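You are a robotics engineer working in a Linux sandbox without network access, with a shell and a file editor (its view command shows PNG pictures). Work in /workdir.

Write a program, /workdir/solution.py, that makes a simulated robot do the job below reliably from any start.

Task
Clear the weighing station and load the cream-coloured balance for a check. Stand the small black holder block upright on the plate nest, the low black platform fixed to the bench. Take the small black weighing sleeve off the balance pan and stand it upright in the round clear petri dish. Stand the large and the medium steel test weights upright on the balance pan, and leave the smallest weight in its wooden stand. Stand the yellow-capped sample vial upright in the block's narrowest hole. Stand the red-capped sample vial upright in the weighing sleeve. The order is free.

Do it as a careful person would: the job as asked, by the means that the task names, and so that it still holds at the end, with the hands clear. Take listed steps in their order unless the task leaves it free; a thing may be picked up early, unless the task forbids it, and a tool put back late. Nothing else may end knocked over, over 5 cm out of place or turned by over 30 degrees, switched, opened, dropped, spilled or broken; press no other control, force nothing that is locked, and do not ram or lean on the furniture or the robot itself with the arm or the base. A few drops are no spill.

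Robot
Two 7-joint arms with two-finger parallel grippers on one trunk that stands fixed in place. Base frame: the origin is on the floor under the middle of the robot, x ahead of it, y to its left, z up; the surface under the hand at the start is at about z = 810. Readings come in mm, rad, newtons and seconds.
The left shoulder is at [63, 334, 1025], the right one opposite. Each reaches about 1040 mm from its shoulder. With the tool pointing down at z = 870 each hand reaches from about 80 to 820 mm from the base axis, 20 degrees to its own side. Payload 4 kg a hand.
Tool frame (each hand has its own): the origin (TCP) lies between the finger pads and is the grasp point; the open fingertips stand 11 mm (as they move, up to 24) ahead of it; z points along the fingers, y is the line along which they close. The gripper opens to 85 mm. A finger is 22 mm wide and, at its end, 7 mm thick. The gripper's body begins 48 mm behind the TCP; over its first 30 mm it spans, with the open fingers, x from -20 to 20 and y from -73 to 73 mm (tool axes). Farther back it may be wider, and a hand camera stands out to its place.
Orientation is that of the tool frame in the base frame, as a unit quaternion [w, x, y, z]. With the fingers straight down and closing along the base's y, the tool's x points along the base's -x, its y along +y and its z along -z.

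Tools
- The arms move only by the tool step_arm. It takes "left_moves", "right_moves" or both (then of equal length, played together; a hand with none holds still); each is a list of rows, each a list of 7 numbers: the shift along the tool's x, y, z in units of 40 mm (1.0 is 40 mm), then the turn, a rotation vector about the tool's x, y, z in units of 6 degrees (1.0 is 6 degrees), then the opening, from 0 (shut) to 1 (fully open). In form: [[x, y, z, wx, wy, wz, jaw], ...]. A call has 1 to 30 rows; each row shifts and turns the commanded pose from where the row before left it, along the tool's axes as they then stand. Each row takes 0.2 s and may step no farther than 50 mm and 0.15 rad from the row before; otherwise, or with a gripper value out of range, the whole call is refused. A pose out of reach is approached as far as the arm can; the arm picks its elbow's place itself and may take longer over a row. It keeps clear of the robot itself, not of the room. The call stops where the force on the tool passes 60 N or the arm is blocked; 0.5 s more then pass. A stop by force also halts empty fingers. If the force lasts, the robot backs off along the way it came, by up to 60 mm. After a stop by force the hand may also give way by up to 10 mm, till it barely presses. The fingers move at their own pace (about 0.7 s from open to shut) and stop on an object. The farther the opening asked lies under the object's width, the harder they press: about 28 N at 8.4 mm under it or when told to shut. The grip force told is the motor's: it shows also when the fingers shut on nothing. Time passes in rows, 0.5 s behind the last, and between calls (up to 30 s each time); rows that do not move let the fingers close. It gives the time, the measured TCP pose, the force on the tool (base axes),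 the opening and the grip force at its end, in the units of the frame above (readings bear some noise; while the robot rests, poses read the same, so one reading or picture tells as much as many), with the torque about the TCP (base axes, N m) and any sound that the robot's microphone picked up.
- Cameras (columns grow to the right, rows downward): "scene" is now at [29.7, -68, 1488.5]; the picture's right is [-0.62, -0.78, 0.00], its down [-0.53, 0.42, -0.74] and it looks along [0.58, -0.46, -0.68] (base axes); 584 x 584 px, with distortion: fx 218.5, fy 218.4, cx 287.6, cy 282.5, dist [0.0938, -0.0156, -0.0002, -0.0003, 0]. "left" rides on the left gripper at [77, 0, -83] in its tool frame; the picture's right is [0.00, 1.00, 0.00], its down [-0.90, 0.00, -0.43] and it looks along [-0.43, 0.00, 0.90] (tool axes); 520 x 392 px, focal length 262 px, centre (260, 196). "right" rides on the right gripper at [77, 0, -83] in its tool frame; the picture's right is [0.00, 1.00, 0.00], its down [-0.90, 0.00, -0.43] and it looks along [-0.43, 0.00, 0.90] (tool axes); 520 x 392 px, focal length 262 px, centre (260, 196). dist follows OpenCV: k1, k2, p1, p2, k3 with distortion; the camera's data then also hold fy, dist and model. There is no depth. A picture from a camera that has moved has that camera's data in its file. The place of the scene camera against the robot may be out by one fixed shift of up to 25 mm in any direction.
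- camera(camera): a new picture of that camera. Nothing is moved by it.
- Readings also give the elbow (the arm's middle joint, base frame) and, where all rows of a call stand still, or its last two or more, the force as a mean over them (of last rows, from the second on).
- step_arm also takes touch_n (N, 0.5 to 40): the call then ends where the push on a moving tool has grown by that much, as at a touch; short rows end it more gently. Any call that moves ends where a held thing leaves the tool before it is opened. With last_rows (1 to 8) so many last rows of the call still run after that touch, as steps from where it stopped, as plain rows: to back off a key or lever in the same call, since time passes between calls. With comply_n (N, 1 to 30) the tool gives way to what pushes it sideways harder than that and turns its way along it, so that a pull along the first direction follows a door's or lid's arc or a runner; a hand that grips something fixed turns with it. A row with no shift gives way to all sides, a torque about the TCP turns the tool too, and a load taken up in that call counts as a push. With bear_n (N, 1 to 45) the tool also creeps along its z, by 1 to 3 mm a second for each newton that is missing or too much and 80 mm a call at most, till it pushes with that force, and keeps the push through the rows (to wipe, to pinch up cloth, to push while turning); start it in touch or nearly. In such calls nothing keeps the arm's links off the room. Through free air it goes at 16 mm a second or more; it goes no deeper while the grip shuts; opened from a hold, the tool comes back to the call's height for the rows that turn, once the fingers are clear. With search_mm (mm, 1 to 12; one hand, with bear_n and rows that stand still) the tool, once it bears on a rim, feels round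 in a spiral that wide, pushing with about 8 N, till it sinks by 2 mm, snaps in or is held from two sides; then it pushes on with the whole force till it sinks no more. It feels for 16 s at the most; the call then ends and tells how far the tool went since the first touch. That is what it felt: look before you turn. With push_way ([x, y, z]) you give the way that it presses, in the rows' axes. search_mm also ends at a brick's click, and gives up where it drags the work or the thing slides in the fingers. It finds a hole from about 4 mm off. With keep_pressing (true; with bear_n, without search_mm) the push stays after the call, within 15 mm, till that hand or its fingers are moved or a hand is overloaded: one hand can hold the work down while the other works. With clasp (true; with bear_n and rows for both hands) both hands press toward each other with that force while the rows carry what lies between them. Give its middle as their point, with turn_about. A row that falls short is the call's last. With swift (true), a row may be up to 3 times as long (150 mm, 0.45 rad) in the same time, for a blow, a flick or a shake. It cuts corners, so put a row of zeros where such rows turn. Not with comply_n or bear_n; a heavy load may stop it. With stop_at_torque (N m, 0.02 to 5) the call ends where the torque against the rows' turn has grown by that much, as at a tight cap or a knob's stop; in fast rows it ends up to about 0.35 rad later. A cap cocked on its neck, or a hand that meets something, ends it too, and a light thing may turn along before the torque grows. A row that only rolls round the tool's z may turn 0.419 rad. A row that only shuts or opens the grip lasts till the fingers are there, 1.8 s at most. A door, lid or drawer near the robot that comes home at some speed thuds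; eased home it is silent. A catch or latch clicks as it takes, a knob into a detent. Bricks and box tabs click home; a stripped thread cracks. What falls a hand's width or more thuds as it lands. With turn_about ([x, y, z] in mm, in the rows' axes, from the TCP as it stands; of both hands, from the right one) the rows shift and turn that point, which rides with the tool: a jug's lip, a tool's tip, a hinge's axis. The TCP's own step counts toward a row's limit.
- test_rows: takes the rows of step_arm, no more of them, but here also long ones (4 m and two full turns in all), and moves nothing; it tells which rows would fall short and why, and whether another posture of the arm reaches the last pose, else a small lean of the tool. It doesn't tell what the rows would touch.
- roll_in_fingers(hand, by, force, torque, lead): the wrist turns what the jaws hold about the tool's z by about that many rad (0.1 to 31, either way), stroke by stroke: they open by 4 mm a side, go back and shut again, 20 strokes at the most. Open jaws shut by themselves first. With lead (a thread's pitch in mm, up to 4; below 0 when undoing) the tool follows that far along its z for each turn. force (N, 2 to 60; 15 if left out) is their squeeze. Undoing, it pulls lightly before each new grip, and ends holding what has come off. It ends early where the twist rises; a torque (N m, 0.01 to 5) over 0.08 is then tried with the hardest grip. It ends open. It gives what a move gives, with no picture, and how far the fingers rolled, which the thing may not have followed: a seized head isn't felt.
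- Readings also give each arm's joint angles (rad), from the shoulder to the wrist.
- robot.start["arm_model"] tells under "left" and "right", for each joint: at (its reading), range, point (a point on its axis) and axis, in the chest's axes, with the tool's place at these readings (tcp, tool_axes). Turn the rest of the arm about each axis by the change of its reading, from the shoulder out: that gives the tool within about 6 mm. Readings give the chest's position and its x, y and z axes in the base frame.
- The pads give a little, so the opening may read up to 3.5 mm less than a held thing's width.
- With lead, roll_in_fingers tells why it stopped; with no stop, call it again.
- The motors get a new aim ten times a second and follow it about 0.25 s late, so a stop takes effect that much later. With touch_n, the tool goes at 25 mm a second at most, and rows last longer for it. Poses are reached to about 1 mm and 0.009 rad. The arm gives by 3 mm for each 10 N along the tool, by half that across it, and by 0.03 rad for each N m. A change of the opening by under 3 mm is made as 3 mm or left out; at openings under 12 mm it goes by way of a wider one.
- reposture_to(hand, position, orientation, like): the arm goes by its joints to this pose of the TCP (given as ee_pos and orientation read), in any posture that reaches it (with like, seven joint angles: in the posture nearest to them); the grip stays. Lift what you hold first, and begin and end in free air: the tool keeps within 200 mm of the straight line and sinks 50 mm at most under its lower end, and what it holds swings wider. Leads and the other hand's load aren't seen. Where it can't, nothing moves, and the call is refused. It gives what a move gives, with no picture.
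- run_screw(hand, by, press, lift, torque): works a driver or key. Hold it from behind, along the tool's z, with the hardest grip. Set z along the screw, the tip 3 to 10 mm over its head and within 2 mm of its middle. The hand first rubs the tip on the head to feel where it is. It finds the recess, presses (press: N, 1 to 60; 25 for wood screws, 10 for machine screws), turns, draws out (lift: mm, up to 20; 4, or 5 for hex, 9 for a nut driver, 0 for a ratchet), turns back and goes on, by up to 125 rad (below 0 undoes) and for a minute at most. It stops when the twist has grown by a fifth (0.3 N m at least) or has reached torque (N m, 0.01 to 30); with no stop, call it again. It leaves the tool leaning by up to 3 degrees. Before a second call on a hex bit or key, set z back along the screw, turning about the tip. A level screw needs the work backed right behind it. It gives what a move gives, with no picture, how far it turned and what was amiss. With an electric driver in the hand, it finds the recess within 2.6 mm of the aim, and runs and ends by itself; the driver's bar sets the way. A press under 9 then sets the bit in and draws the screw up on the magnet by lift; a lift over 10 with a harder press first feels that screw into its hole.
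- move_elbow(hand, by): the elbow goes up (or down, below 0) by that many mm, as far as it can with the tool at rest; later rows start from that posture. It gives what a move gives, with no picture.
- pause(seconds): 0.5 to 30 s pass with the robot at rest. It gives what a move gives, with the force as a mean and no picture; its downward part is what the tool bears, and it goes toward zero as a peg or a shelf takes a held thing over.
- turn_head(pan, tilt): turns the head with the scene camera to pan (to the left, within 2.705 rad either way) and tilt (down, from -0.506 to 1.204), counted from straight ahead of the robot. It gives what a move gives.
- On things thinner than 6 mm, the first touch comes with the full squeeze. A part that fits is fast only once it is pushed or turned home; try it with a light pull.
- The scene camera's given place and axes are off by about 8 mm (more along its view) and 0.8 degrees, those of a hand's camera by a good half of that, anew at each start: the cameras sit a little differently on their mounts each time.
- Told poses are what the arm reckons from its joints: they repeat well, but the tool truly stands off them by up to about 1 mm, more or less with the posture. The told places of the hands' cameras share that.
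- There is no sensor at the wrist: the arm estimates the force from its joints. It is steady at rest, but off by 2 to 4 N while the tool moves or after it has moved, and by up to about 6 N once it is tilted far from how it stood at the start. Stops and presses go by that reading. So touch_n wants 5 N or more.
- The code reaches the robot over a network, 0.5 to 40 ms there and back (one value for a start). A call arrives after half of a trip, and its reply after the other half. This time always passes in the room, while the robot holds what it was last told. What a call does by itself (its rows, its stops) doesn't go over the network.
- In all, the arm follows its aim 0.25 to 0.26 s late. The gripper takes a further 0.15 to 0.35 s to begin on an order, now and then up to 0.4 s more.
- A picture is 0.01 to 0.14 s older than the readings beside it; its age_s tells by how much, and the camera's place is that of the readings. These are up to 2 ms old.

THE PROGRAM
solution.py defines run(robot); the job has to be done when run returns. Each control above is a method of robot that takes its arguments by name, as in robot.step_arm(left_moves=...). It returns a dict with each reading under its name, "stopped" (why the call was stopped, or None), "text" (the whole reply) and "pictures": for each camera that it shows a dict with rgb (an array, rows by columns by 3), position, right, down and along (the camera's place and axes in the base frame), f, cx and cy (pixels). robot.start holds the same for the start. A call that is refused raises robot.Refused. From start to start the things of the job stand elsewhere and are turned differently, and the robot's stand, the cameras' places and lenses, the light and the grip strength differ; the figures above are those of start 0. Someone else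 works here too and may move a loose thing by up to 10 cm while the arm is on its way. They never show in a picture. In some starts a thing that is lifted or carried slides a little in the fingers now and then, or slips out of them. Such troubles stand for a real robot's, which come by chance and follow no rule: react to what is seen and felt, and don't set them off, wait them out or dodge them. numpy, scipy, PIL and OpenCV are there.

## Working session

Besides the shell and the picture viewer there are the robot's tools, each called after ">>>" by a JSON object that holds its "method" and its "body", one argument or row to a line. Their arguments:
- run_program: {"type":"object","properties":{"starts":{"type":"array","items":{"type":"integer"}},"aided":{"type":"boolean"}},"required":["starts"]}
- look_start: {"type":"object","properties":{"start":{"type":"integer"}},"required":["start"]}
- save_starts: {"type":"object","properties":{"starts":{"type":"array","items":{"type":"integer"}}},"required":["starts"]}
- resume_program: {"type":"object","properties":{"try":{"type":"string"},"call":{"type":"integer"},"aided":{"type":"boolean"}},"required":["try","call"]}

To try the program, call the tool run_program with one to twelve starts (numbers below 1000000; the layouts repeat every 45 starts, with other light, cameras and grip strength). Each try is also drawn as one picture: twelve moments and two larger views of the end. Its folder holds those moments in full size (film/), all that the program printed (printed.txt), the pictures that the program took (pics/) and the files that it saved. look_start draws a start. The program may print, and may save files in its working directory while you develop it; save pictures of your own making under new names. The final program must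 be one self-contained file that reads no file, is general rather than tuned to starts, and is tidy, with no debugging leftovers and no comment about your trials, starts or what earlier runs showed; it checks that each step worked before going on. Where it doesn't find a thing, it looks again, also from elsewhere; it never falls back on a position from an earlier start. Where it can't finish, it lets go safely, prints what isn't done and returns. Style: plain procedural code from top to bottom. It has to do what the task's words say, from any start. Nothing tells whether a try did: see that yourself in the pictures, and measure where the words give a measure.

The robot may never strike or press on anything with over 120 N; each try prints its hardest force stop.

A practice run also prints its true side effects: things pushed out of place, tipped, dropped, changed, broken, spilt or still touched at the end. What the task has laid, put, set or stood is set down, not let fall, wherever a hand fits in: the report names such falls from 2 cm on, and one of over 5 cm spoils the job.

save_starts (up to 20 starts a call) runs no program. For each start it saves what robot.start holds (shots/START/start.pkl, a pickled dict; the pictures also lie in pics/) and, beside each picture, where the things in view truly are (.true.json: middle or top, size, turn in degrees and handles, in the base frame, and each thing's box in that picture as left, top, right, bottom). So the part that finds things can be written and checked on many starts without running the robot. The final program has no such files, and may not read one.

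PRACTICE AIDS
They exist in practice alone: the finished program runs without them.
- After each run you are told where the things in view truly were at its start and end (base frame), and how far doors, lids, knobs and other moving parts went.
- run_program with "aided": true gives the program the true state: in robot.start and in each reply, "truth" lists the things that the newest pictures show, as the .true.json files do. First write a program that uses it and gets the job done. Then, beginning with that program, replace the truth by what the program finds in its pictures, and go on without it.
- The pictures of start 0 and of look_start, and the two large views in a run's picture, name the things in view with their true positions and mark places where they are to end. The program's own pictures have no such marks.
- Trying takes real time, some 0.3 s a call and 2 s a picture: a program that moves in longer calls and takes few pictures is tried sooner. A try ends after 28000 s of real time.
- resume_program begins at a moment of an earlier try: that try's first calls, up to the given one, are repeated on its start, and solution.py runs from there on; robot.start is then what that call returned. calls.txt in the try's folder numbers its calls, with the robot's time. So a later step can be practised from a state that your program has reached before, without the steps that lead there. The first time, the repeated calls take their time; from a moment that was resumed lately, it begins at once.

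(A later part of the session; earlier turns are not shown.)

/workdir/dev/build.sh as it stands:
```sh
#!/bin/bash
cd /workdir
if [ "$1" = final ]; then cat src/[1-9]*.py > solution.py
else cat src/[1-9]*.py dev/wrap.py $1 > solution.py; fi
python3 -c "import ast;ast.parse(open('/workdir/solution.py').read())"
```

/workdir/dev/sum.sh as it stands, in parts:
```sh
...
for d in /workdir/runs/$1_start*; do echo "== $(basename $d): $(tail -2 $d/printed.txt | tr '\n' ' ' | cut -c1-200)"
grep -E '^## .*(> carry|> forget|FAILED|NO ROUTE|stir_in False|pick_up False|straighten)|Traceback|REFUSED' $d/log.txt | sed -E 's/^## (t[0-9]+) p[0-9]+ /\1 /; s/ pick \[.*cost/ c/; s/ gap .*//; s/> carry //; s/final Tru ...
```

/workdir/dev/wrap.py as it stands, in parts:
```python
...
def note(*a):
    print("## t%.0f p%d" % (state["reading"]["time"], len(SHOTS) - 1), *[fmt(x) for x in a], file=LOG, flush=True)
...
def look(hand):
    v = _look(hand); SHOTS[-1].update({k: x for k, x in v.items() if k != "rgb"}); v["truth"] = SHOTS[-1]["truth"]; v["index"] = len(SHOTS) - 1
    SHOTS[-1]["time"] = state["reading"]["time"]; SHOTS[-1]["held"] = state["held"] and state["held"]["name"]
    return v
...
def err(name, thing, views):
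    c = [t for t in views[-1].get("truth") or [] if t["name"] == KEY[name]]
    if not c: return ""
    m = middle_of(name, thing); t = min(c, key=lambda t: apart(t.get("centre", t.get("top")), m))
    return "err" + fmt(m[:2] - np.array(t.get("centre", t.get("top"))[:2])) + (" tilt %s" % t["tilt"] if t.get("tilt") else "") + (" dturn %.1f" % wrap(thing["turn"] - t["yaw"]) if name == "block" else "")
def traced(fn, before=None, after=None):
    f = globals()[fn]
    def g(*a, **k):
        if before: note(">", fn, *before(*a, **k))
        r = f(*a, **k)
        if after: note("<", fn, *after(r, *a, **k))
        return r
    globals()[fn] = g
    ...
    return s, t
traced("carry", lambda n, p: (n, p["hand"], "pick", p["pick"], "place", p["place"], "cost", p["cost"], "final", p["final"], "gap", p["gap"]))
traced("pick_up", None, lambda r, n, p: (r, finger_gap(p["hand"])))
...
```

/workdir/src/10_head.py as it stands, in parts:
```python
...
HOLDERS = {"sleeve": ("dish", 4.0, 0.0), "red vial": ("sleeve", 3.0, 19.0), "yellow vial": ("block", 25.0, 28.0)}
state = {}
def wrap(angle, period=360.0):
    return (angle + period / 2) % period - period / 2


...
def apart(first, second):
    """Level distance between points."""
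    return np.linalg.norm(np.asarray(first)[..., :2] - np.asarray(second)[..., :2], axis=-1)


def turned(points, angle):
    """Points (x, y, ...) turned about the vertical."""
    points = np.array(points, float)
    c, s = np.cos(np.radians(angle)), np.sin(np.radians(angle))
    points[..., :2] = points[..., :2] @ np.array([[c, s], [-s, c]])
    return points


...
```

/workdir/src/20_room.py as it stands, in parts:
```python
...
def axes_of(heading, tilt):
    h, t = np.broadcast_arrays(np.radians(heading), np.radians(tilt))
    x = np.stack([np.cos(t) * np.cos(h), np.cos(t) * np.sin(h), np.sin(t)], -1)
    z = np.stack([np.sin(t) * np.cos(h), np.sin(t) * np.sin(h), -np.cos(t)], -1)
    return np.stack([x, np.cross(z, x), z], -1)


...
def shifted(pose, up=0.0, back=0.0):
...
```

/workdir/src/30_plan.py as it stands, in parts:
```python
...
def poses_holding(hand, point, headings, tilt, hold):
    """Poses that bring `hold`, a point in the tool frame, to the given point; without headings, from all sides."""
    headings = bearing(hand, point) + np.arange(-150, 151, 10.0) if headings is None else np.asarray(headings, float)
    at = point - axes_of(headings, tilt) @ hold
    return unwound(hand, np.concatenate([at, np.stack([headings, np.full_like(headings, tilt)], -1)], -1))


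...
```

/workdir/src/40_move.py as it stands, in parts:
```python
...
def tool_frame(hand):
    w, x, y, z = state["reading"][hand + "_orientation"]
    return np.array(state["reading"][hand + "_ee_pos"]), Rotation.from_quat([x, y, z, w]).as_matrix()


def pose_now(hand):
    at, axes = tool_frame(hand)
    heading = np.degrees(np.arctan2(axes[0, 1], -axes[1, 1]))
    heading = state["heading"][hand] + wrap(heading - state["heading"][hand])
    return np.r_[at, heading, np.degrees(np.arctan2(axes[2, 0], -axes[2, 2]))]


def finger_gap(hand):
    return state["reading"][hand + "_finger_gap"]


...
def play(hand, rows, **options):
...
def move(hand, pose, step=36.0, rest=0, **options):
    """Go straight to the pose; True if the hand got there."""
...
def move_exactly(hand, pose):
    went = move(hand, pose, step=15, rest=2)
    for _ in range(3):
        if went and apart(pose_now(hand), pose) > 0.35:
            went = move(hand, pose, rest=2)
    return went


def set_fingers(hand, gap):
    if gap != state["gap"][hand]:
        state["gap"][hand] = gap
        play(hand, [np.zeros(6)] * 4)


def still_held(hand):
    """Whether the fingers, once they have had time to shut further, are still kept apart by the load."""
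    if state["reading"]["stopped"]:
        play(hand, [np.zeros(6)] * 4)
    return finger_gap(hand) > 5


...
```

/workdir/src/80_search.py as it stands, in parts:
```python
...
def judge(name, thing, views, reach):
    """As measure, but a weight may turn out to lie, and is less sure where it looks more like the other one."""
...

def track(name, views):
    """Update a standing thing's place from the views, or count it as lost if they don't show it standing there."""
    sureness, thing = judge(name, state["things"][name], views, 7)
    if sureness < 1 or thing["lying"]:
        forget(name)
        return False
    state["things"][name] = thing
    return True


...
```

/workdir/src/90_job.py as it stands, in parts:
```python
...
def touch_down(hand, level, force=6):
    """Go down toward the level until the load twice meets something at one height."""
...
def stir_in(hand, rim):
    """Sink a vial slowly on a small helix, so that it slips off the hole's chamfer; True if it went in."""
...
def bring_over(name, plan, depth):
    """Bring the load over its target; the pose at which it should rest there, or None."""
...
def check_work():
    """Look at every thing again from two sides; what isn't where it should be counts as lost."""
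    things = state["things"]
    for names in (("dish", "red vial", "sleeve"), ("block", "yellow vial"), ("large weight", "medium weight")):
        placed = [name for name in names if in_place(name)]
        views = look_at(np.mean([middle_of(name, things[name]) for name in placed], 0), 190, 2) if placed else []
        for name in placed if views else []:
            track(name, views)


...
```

```bash
cd /workdir; python3 - <<'EOF'
p='src/80_search.py'; s=open(p).read()
s=s.replace('''def track(name, views):
    """Update a standing thing's place from the views, or count it as lost if they don't show it standing there."""
    sureness, thing = judge(name, state["things"][name], views, 7)
    if sureness < 1 or thing["lying"]:
''','''def track(name, views, test=measure):
    """Update a standing thing's place from the views, or count it as lost if they don't show it standing there."""
    sureness, thing = test(name, state["things"][name], views, 7)
    if sureness < 1 or thing["lying"]:
''')
open(p,'w').write(s)
p='src/90_job.py'; s=open(p).read()
s=s.replace('''        for name in placed if views else []:
            track(name, views)
''','''        for name in placed if views else []:
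            track(name, views, judge)
''')
open(p,'w').write(s)
p='dev/wrap.py'; s=open(p).read()
s=s.replace('''traced("carry",''','''track.__defaults__ = (measure,)
traced("carry",''')
open(p,'w').write(s)
EOF
cat > dev/exp_ins.py <<'EOF'

def play_frames(hand, frames, **options):
    at, axes = tool_frame(hand); rows = []
    for point, ahead in frames:
        rows.append(np.r_[axes.T @ (point - at) / 40, np.degrees(Rotation.from_matrix(axes.T @ ahead).as_rotvec()) / 6]); at, axes = point, ahead
    return play(hand, rows, **options)
def hook(hand, rim, foot, way, lean=12.0, back=3.5, over=2.0):
    toward = turned([1.0, 0, 0], rim[3] + way); axis = np.cross([0, 0, 1.0], toward); edge_at = foot + 7.5 * toward
    def frame(lean, aside, up):
        R = Rotation.from_rotvec(np.radians(lean) * axis).as_matrix()
        return edge_at + aside * toward + [0, 0, up] + R @ (rim[:3] - edge_at), R @ axes_of(rim[3], rim[4])
    def go(a, b, n, **o): return play_frames(hand, [frame(*x) for x in np.linspace(a, b, n + 1)[1:]], **o)
    def height():
        at, axes = tool_frame(hand); return (at + axes @ axes_of(rim[3], rim[4]).T @ (edge_at - rim[:3]))[2] - edge_at[2]
    h0 = pose_now(hand)[2] - rim[2]
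    go([0, 0, h0], [lean, -back, h0], 4)
    go([lean, -back, h0], [lean, -back, -5], int(h0 / 1.5) + 3, touch_n=6)
    z = height(); out = [z]
    if z < 0.5:
        go([lean, -back, z - 0.5], [lean, over, z - 2.5], 8); out.append(height())
        go([lean, over, z - 2.5], [0, over - 0.5, -5.5], 10, touch_n=10); out.append(height())
        ok = not state["reading"]["stopped"]
    else: ok = False
    if not ok: z = height(); go([lean / 2, 0, z + 5], [0, 0, z + 10], 1) if False else play_frames(hand, [frame(lean / 2, 0, z + 6), frame(0, 0, z + 10)])
    return ok, out
def vial_truth(h):
    v = look(h); t = min([t for t in v["truth"] if t["name"] == "sample vial"] or [dict(centre=[0, 0, 0])], key=lambda t: apart(t["centre"], pose_now(h)))
    return t.get("tilt")
_lower_load = lower_load
def lower_load(name, plan):
    if "vial" not in name or not plan["final"] or name in DONE: return _lower_load(name, plan)
    DONE.append(name); h, depth = plan["hand"], HOLDERS[name][2]; rng = np.random.default_rng(int(abs(plan["pick"][0]) * 10))
    for trial in range(NTRIALS):
        kind = KINDS[trial % len(KINDS)]; e = turned([2.0, 0], rng.uniform(0, 360))
        for attempt in range(4):
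            place = bring_over(name, plan, depth)
            if place is None: return False
            d = np.r_[turned(e, place[3]), 0] * (attempt == 0); rim = shifted(place, depth) + np.r_[d, 0, 0]; foot = plan["target"] + d + [0, 0, depth]
            if kind == "stir": ok, out = stir_in(h, rim), []
            else: ok, out = hook(h, rim, foot, *kind)
            if ok: touch_down(h, place[2] - 10)
            rest = pose_now(h)[2] - place[2]
            note("TRIAL", name, "tilt", place[4], str(kind), attempt, e * (attempt == 0), ok, out, "rest", rest, "vialtilt", vial_truth(h), "gap", finger_gap(h))
            if not still_held(h): return False
            if ok and rest < 8: break
            move(h, shifted(pose_now(h), 20), step=4)
        else: return False
        if trial == NTRIALS - 1: return True
        set_fingers(h, 29.0); plan["place_hold"] = plan["hold"].copy(); track(HOLDERS[name][0], [look(h)]) if False else None
        p = pose_now(h); p[2] = poses_holding(h, plan["target"], [p[3]], plan["place_tilt"], plan["hold"])[0][2]; move_exactly(h, p); set_fingers(h, 0.0)
        move(h, shifted(pose_now(h), depth + 22), step=4)
DONE = []; NTRIALS = 9; KINDS = ["stir", (0,), (90,)]
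_begin = begin
def begin(robot):
    _begin(robot); state["tries"]["large weight"] = state["tries"]["medium weight"] = 9
def check_work(): pass
EOF
dev/build.sh dev/exp_ins.py
```

```text
(no output)
```

>>> {"method": "run_program", "body": {
  "starts": [17,26,24,29],
  "aided": true
}}

```text
start 17: the program ran to its end; ended at 673 s after 418 calls; force stops 0; side effects: none; picture: runs/022_start17/film.png
truly, at the start (base frame, mm): vial holder block middle [384.0, -343.0, 836.0], turned 37.0 degrees; plate nest top [346.0, -716.0, 839.0], turned 0.0 degrees; weighing sleeve top [664.0, -275.0, 871.0], turned -177.0 degrees; petri dish top [729.0, -631.0, 814.0], turned -72.0 degrees; hundred gram test weight middle [241.0, -545.0, 829.0], turned 45.0 degrees; weighing pan top [642.0, -253.0, 868.0], turned 0.0 degrees; fifty gram test weight middle [202.0, -245.0, 825.0], turned -18.0 degrees; sample vial middle [643.0, -793.0, 833.0], turned 90.0 degrees; holder block narrow hole top [366.0, -340.0, 835.0], turned 37.0 degrees; sample vial middle [267.0, -331.0, 833.0], turned 20.0 degrees; glass vial middle [337.0, -599.0, 962.0], turned 30.0 degrees; rear clamp jaw middle [337.0, -577.0, 925.0], slid to -1.1 (shut -1.0, open 3.0); front clamp jaw middle [337.0, -620.0, 925.0], slid to -1.1 (shut -1.0, open 3.0); vial cap middle [374.0, -193.0, 946.0], turned -53.0 degrees; vial cap middle [394.0, -193.0, 946.0], turned -58.0 degrees; vial cap middle [354.0, -193.0, 946.0], turned 165.0 degrees
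truly, at the end (base frame, mm): vial holder block middle [352.0, -715.0, 865.0], turned 37.0 degrees; plate nest top [346.0, -716.0, 839.0], turned 0.0 degrees; weighing sleeve top [730.0, -655.0, 817.0], turned 154.0 degrees; petri dish top [730.0, -632.0, 814.0], turned -72.0 degrees; hundred gram test weight middle [241.0, -545.0, 829.0], turned 45.0 degrees; weighing pan top [642.0, -253.0, 868.0], turned 0.0 degrees; fifty gram test weight middle [202.0, -245.0, 825.0], turned -18.0 degrees; sample vial middle [334.0, -712.0, 887.0], turned 127.0 degrees; holder block narrow hole top [334.0, -712.0, 864.0], turned 37.0 degrees; sample vial middle [729.0, -655.0, 840.0], turned 139.0 degrees; emergency stop middle [35.0, -719.0, 899.0], slid to 0.0 (shut 0.0, open 6.0); glass vial middle [337.0, -599.0, 962.0], turned 30.0 degrees; front clamp jaw middle [337.0, -620.0, 925.0], slid to -1.1 (shut -1.0, open 3.0); clamp valve middle [32.0, -795.0, 862.0], turned to 0.0 degrees (shut 0.0, open 90.0); sample vial middle [180.0, -915.0, 836.0], turned 19.0 degrees; sample vial middle [140.0, -915.0, 836.0], turned -12.0 degrees
truly, parts that move: rear clamp jaw slides from -1 (shut) to 3 (open) mm: -1.1 at the start, -1.1 to -1.1 on the way, -1.1 at the end; front clamp jaw slides from -1 (shut) to 3 (open) mm: -1.1 at the start, -1.1 to -1.1 on the way, -1.1 at the end; balance calibrate key slides from 0 (shut) to 2 (open) mm: -0 at the start, -0 to -0 on the way, -0 at the end; emergency stop slides from 0 (shut) to 6 (open) mm: 0 at the start, 0 to 0 on the way, 0 at the end; clamp valve turns from 0 (shut) to 90 (open) degrees: 0 at the start, 0 to 0 on the way, 0 at the end; balance tare key slides from 0 (shut) to 2 (open) mm: -0 at the start, -0 to -0 on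 the way, -0 at the end; balance power key slides from 0 (shut) to 2 (open) mm: -0 at the start, -0 to -0 on the way, -0 at the end
Not done: large weight is not in its place; medium weight is not in its place.
sim 673 s, cpu 48 s, 56 pictures, tries 0122991

start 26: the program ran to its end; ended at 990 s after 616 calls; force stops 0; side effects: none; picture: runs/022_start26/film.png
truly, at the start (base frame, mm): vial holder block middle [684.0, -479.0, 836.0], turned -1.0 degrees; plate nest top [346.0, -716.0, 839.0], turned 0.0 degrees; weighing sleeve top [627.0, -249.0, 871.0], turned -173.0 degrees; petri dish top [703.0, -622.0, 814.0], turned 96.0 degrees; hundred gram test weight middle [234.0, -250.0, 829.0], turned 96.0 degrees; weighing pan top [642.0, -253.0, 868.0], turned 0.0 degrees; fifty gram test weight middle [341.0, -303.0, 825.0], turned 90.0 degrees; sample vial middle [683.0, -767.0, 833.0], turned -162.0 degrees; holder block narrow hole top [672.0, -465.0, 835.0], turned -1.0 degrees; sample vial middle [273.0, -329.0, 833.0], turned -145.0 degrees; glass vial middle [337.0, -599.0, 962.0], turned 30.0 degrees; rear clamp jaw middle [337.0, -577.0, 925.0], slid to -1.1 (shut -1.0, open 3.0); front clamp jaw middle [337.0, -620.0, 925.0], slid to -1.1 (shut -1.0, open 3.0); vial cap middle [434.0, -193.0, 946.0], turned -114.0 degrees; vial cap middle [414.0, -193.0, 946.0], turned -89.0 degrees; vial cap middle [434.0, -213.0, 946.0], turned -136.0 degrees
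truly, at the end (base frame, mm): vial holder block middle [354.0, -715.0, 865.0], turned -40.0 degrees; plate nest top [346.0, -716.0, 839.0], turned 0.0 degrees; weighing sleeve top [702.0, -644.0, 817.0], turned 157.0 degrees; petri dish top [704.0, -623.0, 814.0], turned 97.0 degrees; hundred gram test weight middle [234.0, -250.0, 829.0], turned 96.0 degrees; weighing pan top [642.0, -253.0, 868.0], turned 0.0 degrees; fifty gram test weight middle [341.0, -303.0, 825.0], turned 90.0 degrees; sample vial middle [353.0, -696.0, 887.0], turned -146.0 degrees; holder block narrow hole top [353.0, -696.0, 864.0], turned -40.0 degrees; sample vial middle [702.0, -644.0, 840.0], turned 76.0 degrees; emergency stop middle [35.0, -719.0, 899.0], slid to 0.0 (shut 0.0, open 6.0); glass vial middle [337.0, -599.0, 962.0], turned 30.0 degrees; front clamp jaw middle [337.0, -620.0, 925.0], slid to -1.1 (shut -1.0, open 3.0); clamp valve middle [32.0, -795.0, 862.0], turned to 0.0 degrees (shut 0.0, open 90.0); sample vial middle [180.0, -915.0, 836.0], turned 19.0 degrees; sample vial middle [140.0, -915.0, 836.0], turned -12.0 degrees
truly, parts that move: rear clamp jaw slides from -1 (shut) to 3 (open) mm: -1.1 at the start, -1.1 to -1.1 on the way, -1.1 at the end; front clamp jaw slides from -1 (shut) to 3 (open) mm: -1.1 at the start, -1.1 to -1.1 on the way, -1.1 at the end; emergency stop slides from 0 (shut) to 6 (open) mm: 0 at the start, 0 to 0 on the way, 0 at the end; clamp valve turns from 0 (shut) to 90 (open) degrees: 0 at the start, 0 to 0 on the way, 0 at the end; balance calibrate key slides from 0 (shut) to 2 (open) mm: -0 at the start, -0 to -0 on the way, -0 at the end; balance tare key slides from 0 (shut) to 2 (open) mm: -0 at the start, -0 to -0 on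 the way, -0 at the end; balance power key slides from 0 (shut) to 2 (open) mm: -0 at the start, -0 to -0 on the way, -0 at the end
Not done: large weight is not in its place; medium weight is not in its place.
sim 990 s, cpu 48 s, 78 pictures, tries 0121991

start 24: the program ran to its end; ended at 943 s after 585 calls; force stops 0; side effects: none; picture: runs/022_start24/film.png
truly, at the start (base frame, mm): vial holder block middle [446.0, -311.0, 836.0], turned 107.0 degrees; plate nest top [396.0, -716.0, 839.0], turned 0.0 degrees; weighing sleeve top [721.0, -246.0, 871.0], turned 108.0 degrees; petri dish top [551.0, -632.0, 814.0], turned -143.0 degrees; hundred gram test weight middle [300.0, -494.0, 829.0], turned 116.0 degrees; weighing pan top [692.0, -253.0, 868.0], turned 0.0 degrees; fifty gram test weight middle [256.0, -266.0, 825.0], turned -29.0 degrees; sample vial middle [519.0, -928.0, 833.0], turned -132.0 degrees; holder block narrow hole top [437.0, -327.0, 835.0], turned 107.0 degrees; sample vial middle [452.0, -367.0, 833.0], turned 113.0 degrees; glass vial middle [387.0, -599.0, 962.0], turned 30.0 degrees; rear clamp jaw middle [387.0, -577.0, 925.0], slid to -1.1 (shut -1.0, open 3.0); vial cap middle [464.0, -193.0, 946.0], turned -89.0 degrees; vial cap middle [444.0, -193.0, 946.0], turned -58.0 degrees; vial cap middle [484.0, -193.0, 946.0], turned -114.0 degrees; vial cap middle [404.0, -253.0, 946.0], turned 52.0 degrees
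truly, at the end (base frame, mm): vial holder block middle [401.0, -718.0, 865.0], turned 139.0 degrees; plate nest top [396.0, -716.0, 839.0], turned 0.0 degrees; weighing sleeve top [554.0, -639.0, 817.0], turned 52.0 degrees; petri dish top [552.0, -633.0, 814.0], turned -143.0 degrees; hundred gram test weight middle [300.0, -494.0, 829.0], turned 116.0 degrees; weighing pan top [692.0, -253.0, 868.0], turned 0.0 degrees; fifty gram test weight middle [256.0, -266.0, 825.0], turned -29.0 degrees; sample vial middle [402.0, -737.0, 887.0], turned -167.0 degrees; holder block narrow hole top [401.0, -736.0, 864.0], turned 139.0 degrees; sample vial middle [554.0, -639.0, 840.0], turned 127.0 degrees; emergency stop middle [85.0, -719.0, 899.0], slid to 0.0 (shut 0.0, open 6.0); clamp valve middle [82.0, -795.0, 862.0], turned to 0.0 degrees (shut 0.0, open 90.0); glass vial middle [387.0, -599.0, 962.0], turned 30.0 degrees; air pump switch middle [22.0, -795.0, 862.0], turned to 0.0 degrees (shut 0.0, open 90.0); sample vial middle [190.0, -915.0, 836.0], turned -12.0 degrees; sample vial middle [230.0, -915.0, 836.0], turned 19.0 degrees
truly, parts that move: rear clamp jaw slides from -1 (shut) to 3 (open) mm: -1.1 at the start, -1.1 to -1.1 on the way, -1.1 at the end; front clamp jaw slides from -1 (shut) to 3 (open) mm: -1.1 at the start, -1.1 to -1.1 on the way, -1.1 at the end; balance calibrate key slides from 0 (shut) to 2 (open) mm: -0 at the start, -0 to -0 on the way, -0 at the end; balance tare key slides from 0 (shut) to 2 (open) mm: -0 at the start, -0 to -0 on the way, -0 at the end; balance power key slides from 0 (shut) to 2 (open) mm: -0 at the start, -0 to -0 on the way, -0 at the end; emergency stop slides from 0 (shut) to 6 (open) mm: 0 at the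 start, 0 to 0 on the way, 0 at the end; clamp valve turns from 0 (shut) to 90 (open) degrees: 0 at the start, 0 to 0 on the way, 0 at the end; air pump switch turns from 0 (shut) to 90 (open) degrees: 0 at the start, 0 to 0 on the way, 0 at the end
Not done: large weight is not in its place; medium weight is not in its place.
sim 943 s, cpu 48 s, 74 pictures, tries 0121991

start 29: the program ran to its end; ended at 1011 s after 624 calls; force stops 0; side effects: sample tipped; sample was dropped, not set down; picture: runs/022_start29/film.png
truly, at the start (base frame, mm): vial holder block middle [710.0, -27.0, 836.0], turned 127.0 degrees; plate nest top [715.0, -509.0, 839.0], turned 45.0 degrees; weighing sleeve top [573.0, 10.0, 871.0], turned -126.0 degrees; petri dish top [839.0, -423.0, 814.0], turned -4.0 degrees; hundred gram test weight middle [436.0, -417.0, 829.0], turned -126.0 degrees; weighing pan top [598.0, 27.0, 868.0], turned 45.0 degrees; fifty gram test weight middle [397.0, -203.0, 825.0], turned -39.0 degrees; sample vial middle [1007.0, -309.0, 833.0], turned -35.0 degrees; holder block narrow hole top [707.0, -45.0, 835.0], turned 127.0 degrees; sample vial middle [510.0, -391.0, 833.0], turned 175.0 degrees; glass vial middle [626.0, -433.0, 962.0], turned 75.0 degrees; rear clamp jaw middle [611.0, -418.0, 925.0], slid to -1.1 (shut -1.0, open 3.0); vial cap middle [408.0, -77.0, 946.0], turned -69.0 degrees; vial cap middle [422.0, -91.0, 946.0], turned -91.0 degrees; vial cap middle [394.0, -91.0, 946.0], turned -44.0 degrees; vial cap middle [436.0, -105.0, 946.0], turned -120.0 degrees
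truly, at the end (base frame, mm): vial holder block middle [709.0, -512.0, 865.0], turned 87.0 degrees; weighing sleeve top [852.0, -418.0, 817.0], turned -137.0 degrees; petri dish top [839.0, -423.0, 814.0], turned -4.0 degrees; hundred gram test weight middle [436.0, -417.0, 829.0], turned -126.0 degrees; weighing pan top [598.0, 27.0, 868.0], turned 45.0 degrees; sample vial middle [829.0, -650.0, 817.0], turned -39.0 degrees; holder block narrow hole top [695.0, -523.0, 864.0], turned 87.0 degrees; sample vial middle [851.0, -418.0, 840.0], turned 59.0 degrees; barrier belt middle [295.0, 769.0, 929.0], its own corners [[14.0, 1040.0, 905.0], [577.0, 498.0, 905.0], [577.0, 498.0, 955.0], [14.0, 1040.0, 955.0]], 8% lying open; shaker run key middle [405.0, -821.0, 876.0], slid to -0.0 (shut 0.0, open 2.0); mains switch middle [371.0, -967.0, 862.0], turned to 90.0 degrees (shut 0.0, open 90.0); shaker speed dial middle [415.0, -923.0, 862.0], turned to -60.0 degrees (shut -60.0, open 60.0); barrier belt middle [75.0, 501.0, 929.0], its own corners [[-227.0, 793.0, 905.0], [376.0, 209.0, 905.0], [376.0, 209.0, 955.0], [-227.0, 793.0, 955.0]], 8% lying open; emergency stop middle [498.0, -731.0, 899.0], slid to 0.0 (shut 0.0, open 6.0); shaker heat dial middle [462.0, -876.0, 862.0], turned to -60.0 degrees (shut -60.0, open 60.0)
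truly, parts that move: rear clamp jaw slides from -1 (shut) to 3 (open) mm: -1.1 at the start, -1.1 to -1.1 on the way, -1.1 at the end; front clamp jaw slides from -1 (shut) to 3 (open) mm: -1.1 at the start, -1.1 to -1.1 on the way, -1.1 at the end; balance power key slides from 0 (shut) to 2 (open) mm: -0 at the start, -0 to -0 on the way, -0 at the end; balance tare key slides from 0 (shut) to 2 (open) mm: -0 at the start, -0 to -0 on the way, -0 at the end; emergency stop slides from 0 (shut) to 6 (open) mm: 0 at the start, 0 to 0 on the way, 0 at the end; clamp valve turns from 0 (shut) to 90 (open) degrees: 0 at the start, 0 to 0 on the way, 0 at the end; air pump switch turns from 0 (shut) to 90 (open) degrees: 0 at the start, 0 to 0 on the way, 0 at the end; shaker run key slides from 0 (shut) to 2 (open) mm: -0 at the start, -0 to -0 on the way, -0 at the end
Not done: yellow vial is not in its place; large weight is not in its place; medium weight is not in its place.
sim 1010 s, cpu 66 s, 87 pictures, tries 0121991
```

```bash
cd /workdir; for s in 17 26 24 29; do echo == $s; grep -E "TRIAL|FAILED|carry" runs/022_start$s/log.txt | sed -E 's/^## t([0-9]+) p[0-9]+ /\1 /; s/TRIAL //; s/ vial tilt//; s/ pick.*//' | cut -c1-130; done
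```

```text
== 17
154 > carry sleeve right
198 > carry block right
241 > carry yellow vial right
260 TRAVEL FAILED right [272.3,-697.2,977.3,-14.8,30.0] [639.1,-788.8,891.5,-38.4,30.1]
272 > carry yellow vial right
362 > carry red vial right
416 red -30.00 stir 0 [1.4,-1.4] True [] rest -0.11 vialtilt 1 gap 14.40
450 red -30.00 (0,) 0 [-1.9,0.5] True [-3.2,-6.3,-6.6] rest -0.69 vialtilt 0 gap 14.40
482 red -30.00 (90,) 0 [0.4,-2.0] True [-3.1,-3.7,-2.8] rest 16.12 vialtilt 1 gap 14.40
512 red -30.00 (90,) 1 [0.0,-0.0] True [-3.1,-3.3,-3.1] rest 16.32 vialtilt 1 gap 14.40
540 red -30.00 (90,) 2 [0.0,-0.0] True [-3.3,-3.3,-3.1] rest 16.02 vialtilt 1 gap 14.40
568 red -30.00 (90,) 3 [0.0,-0.0] True [-3.4,-3.4,-3.3] rest 16.13 vialtilt 2 gap 14.40
606 > carry red vial right
== 26
198 > carry sleeve right
240 > carry block right
274 > carry yellow vial right
316 yellow 30.00 stir 0 [0.5,1.9] False [] rest 28.88 vialtilt 1 gap 14.30
348 yellow 30.00 stir 1 [0.0,0.0] True [] rest 0.99 vialtilt 1 gap 14.30
379 yellow 30.00 (0,) 0 [1.5,-1.3] True [-0.4,-3.8,-5.3] rest 0.52 vialtilt 1 gap 14.10
418 yellow 30.00 (90,) 0 [-2.0,-0.2] True [-1.7,-4.6,-5.4] rest -0.09 vialtilt 0 gap 13.60
448 yellow 30.00 stir 0 [-1.9,-0.5] False [] rest 28.51 vialtilt 1 gap 12.80
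486 yellow 30.00 stir 1 [-0.0,-0.0] True [] rest 0.61 vialtilt 1 gap 12.80
518 yellow 30.00 (0,) 0 [-2.0,-0.4] True [-0.7,-3.1,-6.2] rest -0.28 vialtilt 0 gap 13.20
546 yellow 30.00 (90,) 0 [1.5,1.3] False [-1.3,-1.8,-1.1] rest 36.62 vialtilt 4 gap 12.80
574 yellow 30.00 (90,) 1 [0.0,0.0] True [-1.5,-4.3,-6.0] rest 0.32 vialtilt 4 gap 12.80
612 yellow 30.00 stir 0 [1.7,1.0] True [] rest -0.68 vialtilt 0 gap 12.80
644 yellow 30.00 (0,) 0 [-2.0,-0.0] True [-1.1,-4.5,-4.9] rest -0.48 vialtilt 1 gap 12.80
679 yellow 30.00 (90,) 0 [2.0,-0.1] True [-1.7,-4.4,-6.2] rest -0.19 vialtilt 1 gap 12.80
683 > carry red vial right
740 red -30.00 stir 0 [-1.2,-1.6] True [] rest 0.22 vialtilt 0 gap 14.70
780 red -30.00 (0,) 0 [1.5,1.3] True [-3.1,-7.8,-5.7] rest -0.60 vialtilt 0 gap 14.30
814 red -30.00 (90,) 0 [2.0,-0.1] True [-2.8,-3.2,-3.3] rest 16.31 vialtilt 0 gap 14.30
839 red -30.00 (90,) 1 [0.0,-0.0] True [-3.4,-3.6,-2.9] rest 16.71 vialtilt 1 gap 14.30
869 red -30.00 (90,) 2 [0.0,-0.0] True [-3.3,-3.7,-2.9] rest 16.81 vialtilt 1 gap 14.30
899 red -30.00 (90,) 3 [0.0,-0.0] True [-3.5,-3.5,-2.8] rest 16.21 vialtilt 1 gap 14.30
924 > carry red vial right
== 24
187 > carry sleeve right
229 > carry block right
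267 > carry red vial right
327 red 22.00 stir 0 [-0.3,-2.0] True [] rest -0.91 vialtilt 1 gap 14.30
361 red 22.00 (0,) 0 [-1.0,-1.7] True [-2.8,-3.0,-2.1] rest 17.13 vialtilt 1 gap 14.30
390 red 22.00 (0,) 1 [-0.0,-0.0] True [-3.4,-3.8,-2.2] rest 16.93 vialtilt 3 gap 14.30
417 red 22.00 (0,) 2 [-0.0,-0.0] True [-3.4,-3.8,-2.2] rest 16.83 vialtilt 7 gap 14.30
446 red 22.00 (0,) 3 [-0.0,-0.0] True [-3.7,-4.1,-2.5] rest 17.03 vialtilt 11 gap 14.30
468 > carry yellow vial right
509 yellow 30.00 stir 0 [-1.9,0.6] False [] rest 28.49 vialtilt 1 gap 12.90
542 yellow 30.00 stir 1 [-0.0,0.0] True [] rest 0.59 vialtilt 1 gap 12.90
575 yellow 30.00 (0,) 0 [1.1,-1.6] True [-2.6,-8.2,-5.8] rest -0.68 vialtilt 1 gap 12.90
607 yellow 30.00 (90,) 0 [-1.7,1.1] True [-2.7,-7.9,-5.5] rest -0.49 vialtilt 0 gap 12.90
647 yellow 30.00 stir 0 [1.3,-1.5] True [] rest -0.58 vialtilt 0 gap 12.90
682 yellow 30.00 (0,) 0 [1.3,-1.5] True [-1.9,-4.3,-5.9] rest -0.38 vialtilt 1 gap 12.90
714 yellow 30.00 (90,) 0 [-0.5,1.9] True [-1.6,-4.3,-6.1] rest 0.22 vialtilt 0 gap 12.90
750 yellow 30.00 stir 0 [-1.7,1.0] False [] rest 28.22 vialtilt 1 gap 12.90
776 yellow 30.00 stir 1 [-0.0,0.0] False [] rest 28.22 vialtilt 1 gap 12.90
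811 yellow 30.00 stir 2 [-0.0,0.0] True [] rest 0.22 vialtilt 0 gap 12.90
846 yellow 30.00 (0,) 0 [1.0,-1.7] True [-2.2,-8.4,-5.3] rest -0.38 vialtilt 0 gap 12.90
879 yellow 30.00 (90,) 0 [0.5,1.9] True [-2.1,-4.4,-5.3] rest -0.59 vialtilt 1 gap 12.90
883 > carry red vial right
== 29
171 > carry sleeve right
214 > carry red vial right
280 red 30.00 stir 0 [2.0,-0.4] True [] rest -0.49 vialtilt 0 gap 14.80
316 red 30.00 (0,) 0 [1.7,1.0] True [-3.5,-9.9,-4.3] rest -0.18 vialtilt 1 gap 14.80
355 red 30.00 (90,) 0 [2.0,-0.1] True [-3.5,-5.1,-2.4] rest -0.38 vialtilt 0 gap 14.80
397 red 30.00 stir 0 [-0.4,2.0] True [] rest 16.82 vialtilt 1 gap 14.80
435 red 30.00 stir 1 [-0.0,0.0] True [] rest -0.28 vialtilt 1 gap 14.80
469 red 30.00 (0,) 0 [-0.9,-1.8] True [-3.2,-3.4,-2.3] rest 16.62 vialtilt 4 gap 14.80
496 red 30.00 (0,) 1 [-0.0,-0.0] True [-4.2,-4.8,-2.9] rest 15.72 vialtilt 10 gap 14.40
523 red 30.00 (0,) 2 [-0.0,-0.0] True [-4.3,-5.0,-3.1] rest 16.32 vialtilt 12 gap 14.40
551 red 30.00 (0,) 3 [-0.0,-0.0] True [-4.5,-5.1,-2.8] rest 16.52 vialtilt 13 gap 14.40
574 > carry block right
618 > carry yellow vial right
679 yellow 54.00 stir 0 [-0.5,-1.9] True [] rest 0.14 vialtilt 0 gap 14.40
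710 yellow 54.00 (0,) 0 [-1.9,-0.5] True [-1.6,-2.6,-7.4] rest 11.69 vialtilt 6 gap 14.40
736 yellow 54.00 (0,) 1 [-0.0,-0.0] True [-1.9,-3.0,-1.3] rest 25.79 vialtilt 19 gap 14.40
762 yellow 54.00 (0,) 2 [-0.0,-0.0] True [-3.4,-5.1,-2.1] rest 2.29 vialtilt 79 gap 14.40
894 > carry red vial right
```

```bash
cd /workdir; cat > dev/bias.py <<'EOF'
import re,glob,numpy as np,sys
def rot(v,a): c,s=np.cos(np.radians(a)),np.sin(np.radians(a)); return np.array([c*v[0]+s*v[1],-s*v[0]+c*v[1]])
R={}
for d in sorted(sum((glob.glob('/workdir/runs/%s_*'%p) for p in sys.argv[1:]),[])):
    prev=None; seen=set()
    for l in open(d+'/log.txt'):
        m=re.search(r'> carry (.*) (left|right) pick \S+ place (\S+)',l)
        if m: name,hand,place=m[1],m[2],eval(m[3])
        m=re.search(r'measure (.*) views 1 r 7 sure (\S+) .* err(\[\S+\])(.*)',l)
        if m:
            e=rot(eval(m[3]),place[3]) if 'place' in dir() else 0
            if 'in hand' in l and prev is not None and not re.search(r'tilt ([2-9]|\d\d)',m[4]): R.setdefault((name,int(np.sign(place[4]))),[]).append((d[-11:],hand,place[4],*prev,*e))
            prev=e
for k,rows in R.items():
    print(k); by={}
    for r in rows: by.setdefault(r[:3],[]).append(r[3:])
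    A=np.array([np.mean(v,0) for v in by.values()])
    if '-v' in sys.argv:
        for kk,v in by.items(): print('  ',kk,len(v),np.mean(v,0).round(1))
    print('  n',len(A),'holder mean',A[:,:2].mean(0).round(2),'sd',A[:,:2].std(0).round(2),'vial mean',A[:,2:].mean(0).round(2),'sd',A[:,2:].std(0).round(2),'rel',(A[:,:2]-A[:,2:]).mean(0).round(2),(A[:,:2]-A[:,2:]).std(0).round(2))
EOF
python3 dev/bias.py 016 019 020 021 022 -v | awk 'NR<32 || /n [0-9]+ holder|^\(/'
```

```text
('red vial', 1)
   ('016_start10', 'left', 54.0) 1 [-0.3  0.8 -0.1  0.8]
   ('016_start19', 'right', 30.0) 1 [-0.2 -0.  -0.3  0.4]
   ('/016_start2', 'right', 22.0) 2 [-0.7 -0.2  0.5  0.3]
   ('016_start23', 'right', 22.0) 1 [-0.1  0.  -0.2  0.1]
   ('016_start29', 'right', 30.0) 1 [ 0.2 -0.5  0.5 -0.4]
   ('/019_start0', 'right', 22.0) 1 [-0.5  0.3 -0.9  0.7]
   ('019_start12', 'right', 46.0) 3 [-1.3  1.2 -0.4  1.4]
   ('019_start20', 'right', 30.0) 1 [-0.2  0.1 -0.   0.2]
   ('019_start33', 'right', 30.0) 1 [ 1.   0.2 -0.4  0.3]
   ('/019_start4', 'right', 30.0) 1 [-0.5 -0.4  0.6 -0.7]
   ('/019_start4', 'left', 46.0) 1 [-0.4  0.6  0.   1.2]
   ('/019_start8', 'right', 30.0) 1 [-0.7 -1.9 -0.6 -0.7]
   ('020_start26', 'right', 30.0) 3 [ 0.4 -0.5  0.9 -0.3]
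   ('020_start39', 'right', 54.0) 1 [ 0.4 -0.4  0.8 -0.2]
   ('021_start14', 'right', 22.0) 1 [-0.1  1.  -0.3  0.9]
   ('021_start21', 'left', 46.0) 1 [ 0.8 -0.6  0.1 -0.9]
   ('021_start24', 'right', 22.0) 1 [-0.6  2.1 -0.2  1.6]
   ('021_start27', 'left', 46.0) 1 [0.8 0.3 0.6 0.9]
   ('021_start29', 'right', 30.0) 1 [-0.6  0.6 -0.3  0.6]
   ('/021_start3', 'left', 54.0) 2 [-0.2  1.  -0.1  0.5]
   ('/021_start3', 'left', 62.0) 1 [-0.1 -0.1 -0.2  0.4]
   ('/021_start5', 'left', 46.0) 1 [0.1 0.6 0.4 0.1]
   ('/021_start7', 'left', 46.0) 2 [ 0.  -0.   0.6  0.5]
   ('022_start17', 'right', 30.0) 1 [ 1.  -0.4 -0.  -0.4]
   ('022_start24', 'right', 22.0) 3 [-2.2  0.9 -0.5  1. ]
   ('022_start24', 'right', 30.0) 1 [-2.3 -0.8 -0.5 -0.5]
   ('022_start26', 'right', 30.0) 1 [-0.1 -0.2  0.3  0.4]
   ('022_start29', 'right', 30.0) 8 [-0.  -0.1  0.1 -0.3]
  n 28 holder mean [-0.23  0.12] sd [0.77 0.76] vial mean [0.01 0.29] sd [0.44 0.65] rel [-0.24 -0.17] [0.68 0.38]
('yellow vial', 1)
  n 28 holder mean [-0.4  -0.16] sd [0.68 0.57] vial mean [-0.15  0.05] sd [0.36 0.52] rel [-0.25 -0.22] [0.57 0.45]
('red vial', -1)
  n 5 holder mean [-0.26  0.76] sd [1.77 0.65] vial mean [-0.49  0.66] sd [3.32 0.36] rel [0.23 0.1 ] [4.68 0.43]
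```

```bash
cd /workdir; python3 - <<'EOF'
p='dev/exp_ins.py'; s=open(p).read()
s=s.replace('''def vial_truth''','''def slow(hand, rim, rmax, force, per=6.0):
    if not move(hand, shifted(rim, 2.5), step=1.5, touch_n=6): return False
    rows = np.arange(90); angles = 2 * np.pi * rows / per
    radius = np.interp(rows, [0, 10, 28, 46, 64, 75, 89], [0, 0.6, rmax, 0.6, rmax, 1.2, 0])
    path = rim[:3] + np.column_stack([radius * np.cos(angles), radius * np.sin(angles), np.interp(rows, [0, 8, 64, 89], [2.5, 0.3, -2, -7])])
    at, axes = tool_frame(hand)
    return play(hand, [np.r_[step @ axes / 40, 0, 0, 0] for step in np.diff([at, *path], axis=0)], touch_n=force)
def vial_truth''')
s=s.replace('''            if kind == "stir": ok, out = stir_in(h, rim), []
''','''            if attempt: kind = ["stir", (90, 12, 2.5), "slow"][attempt % 3]
            if kind == "stir": ok, out = stir_in(h, rim), []
            elif kind == "slow": ok, out = slow(h, rim, 2.8, 7), []
''').replace("for attempt in range(4)","for attempt in range(6)")
s=s.replace('DONE = []; NTRIALS = 9; KINDS = ["stir", (0,), (90,)]','DONE = []; NTRIALS = 12; KINDS = ["slow", (90, 12, 2.0, 1.5)]')
open(p,'w').write(s)
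EOF
dev/build.sh dev/exp_ins.py
```

```text
(no output)
```

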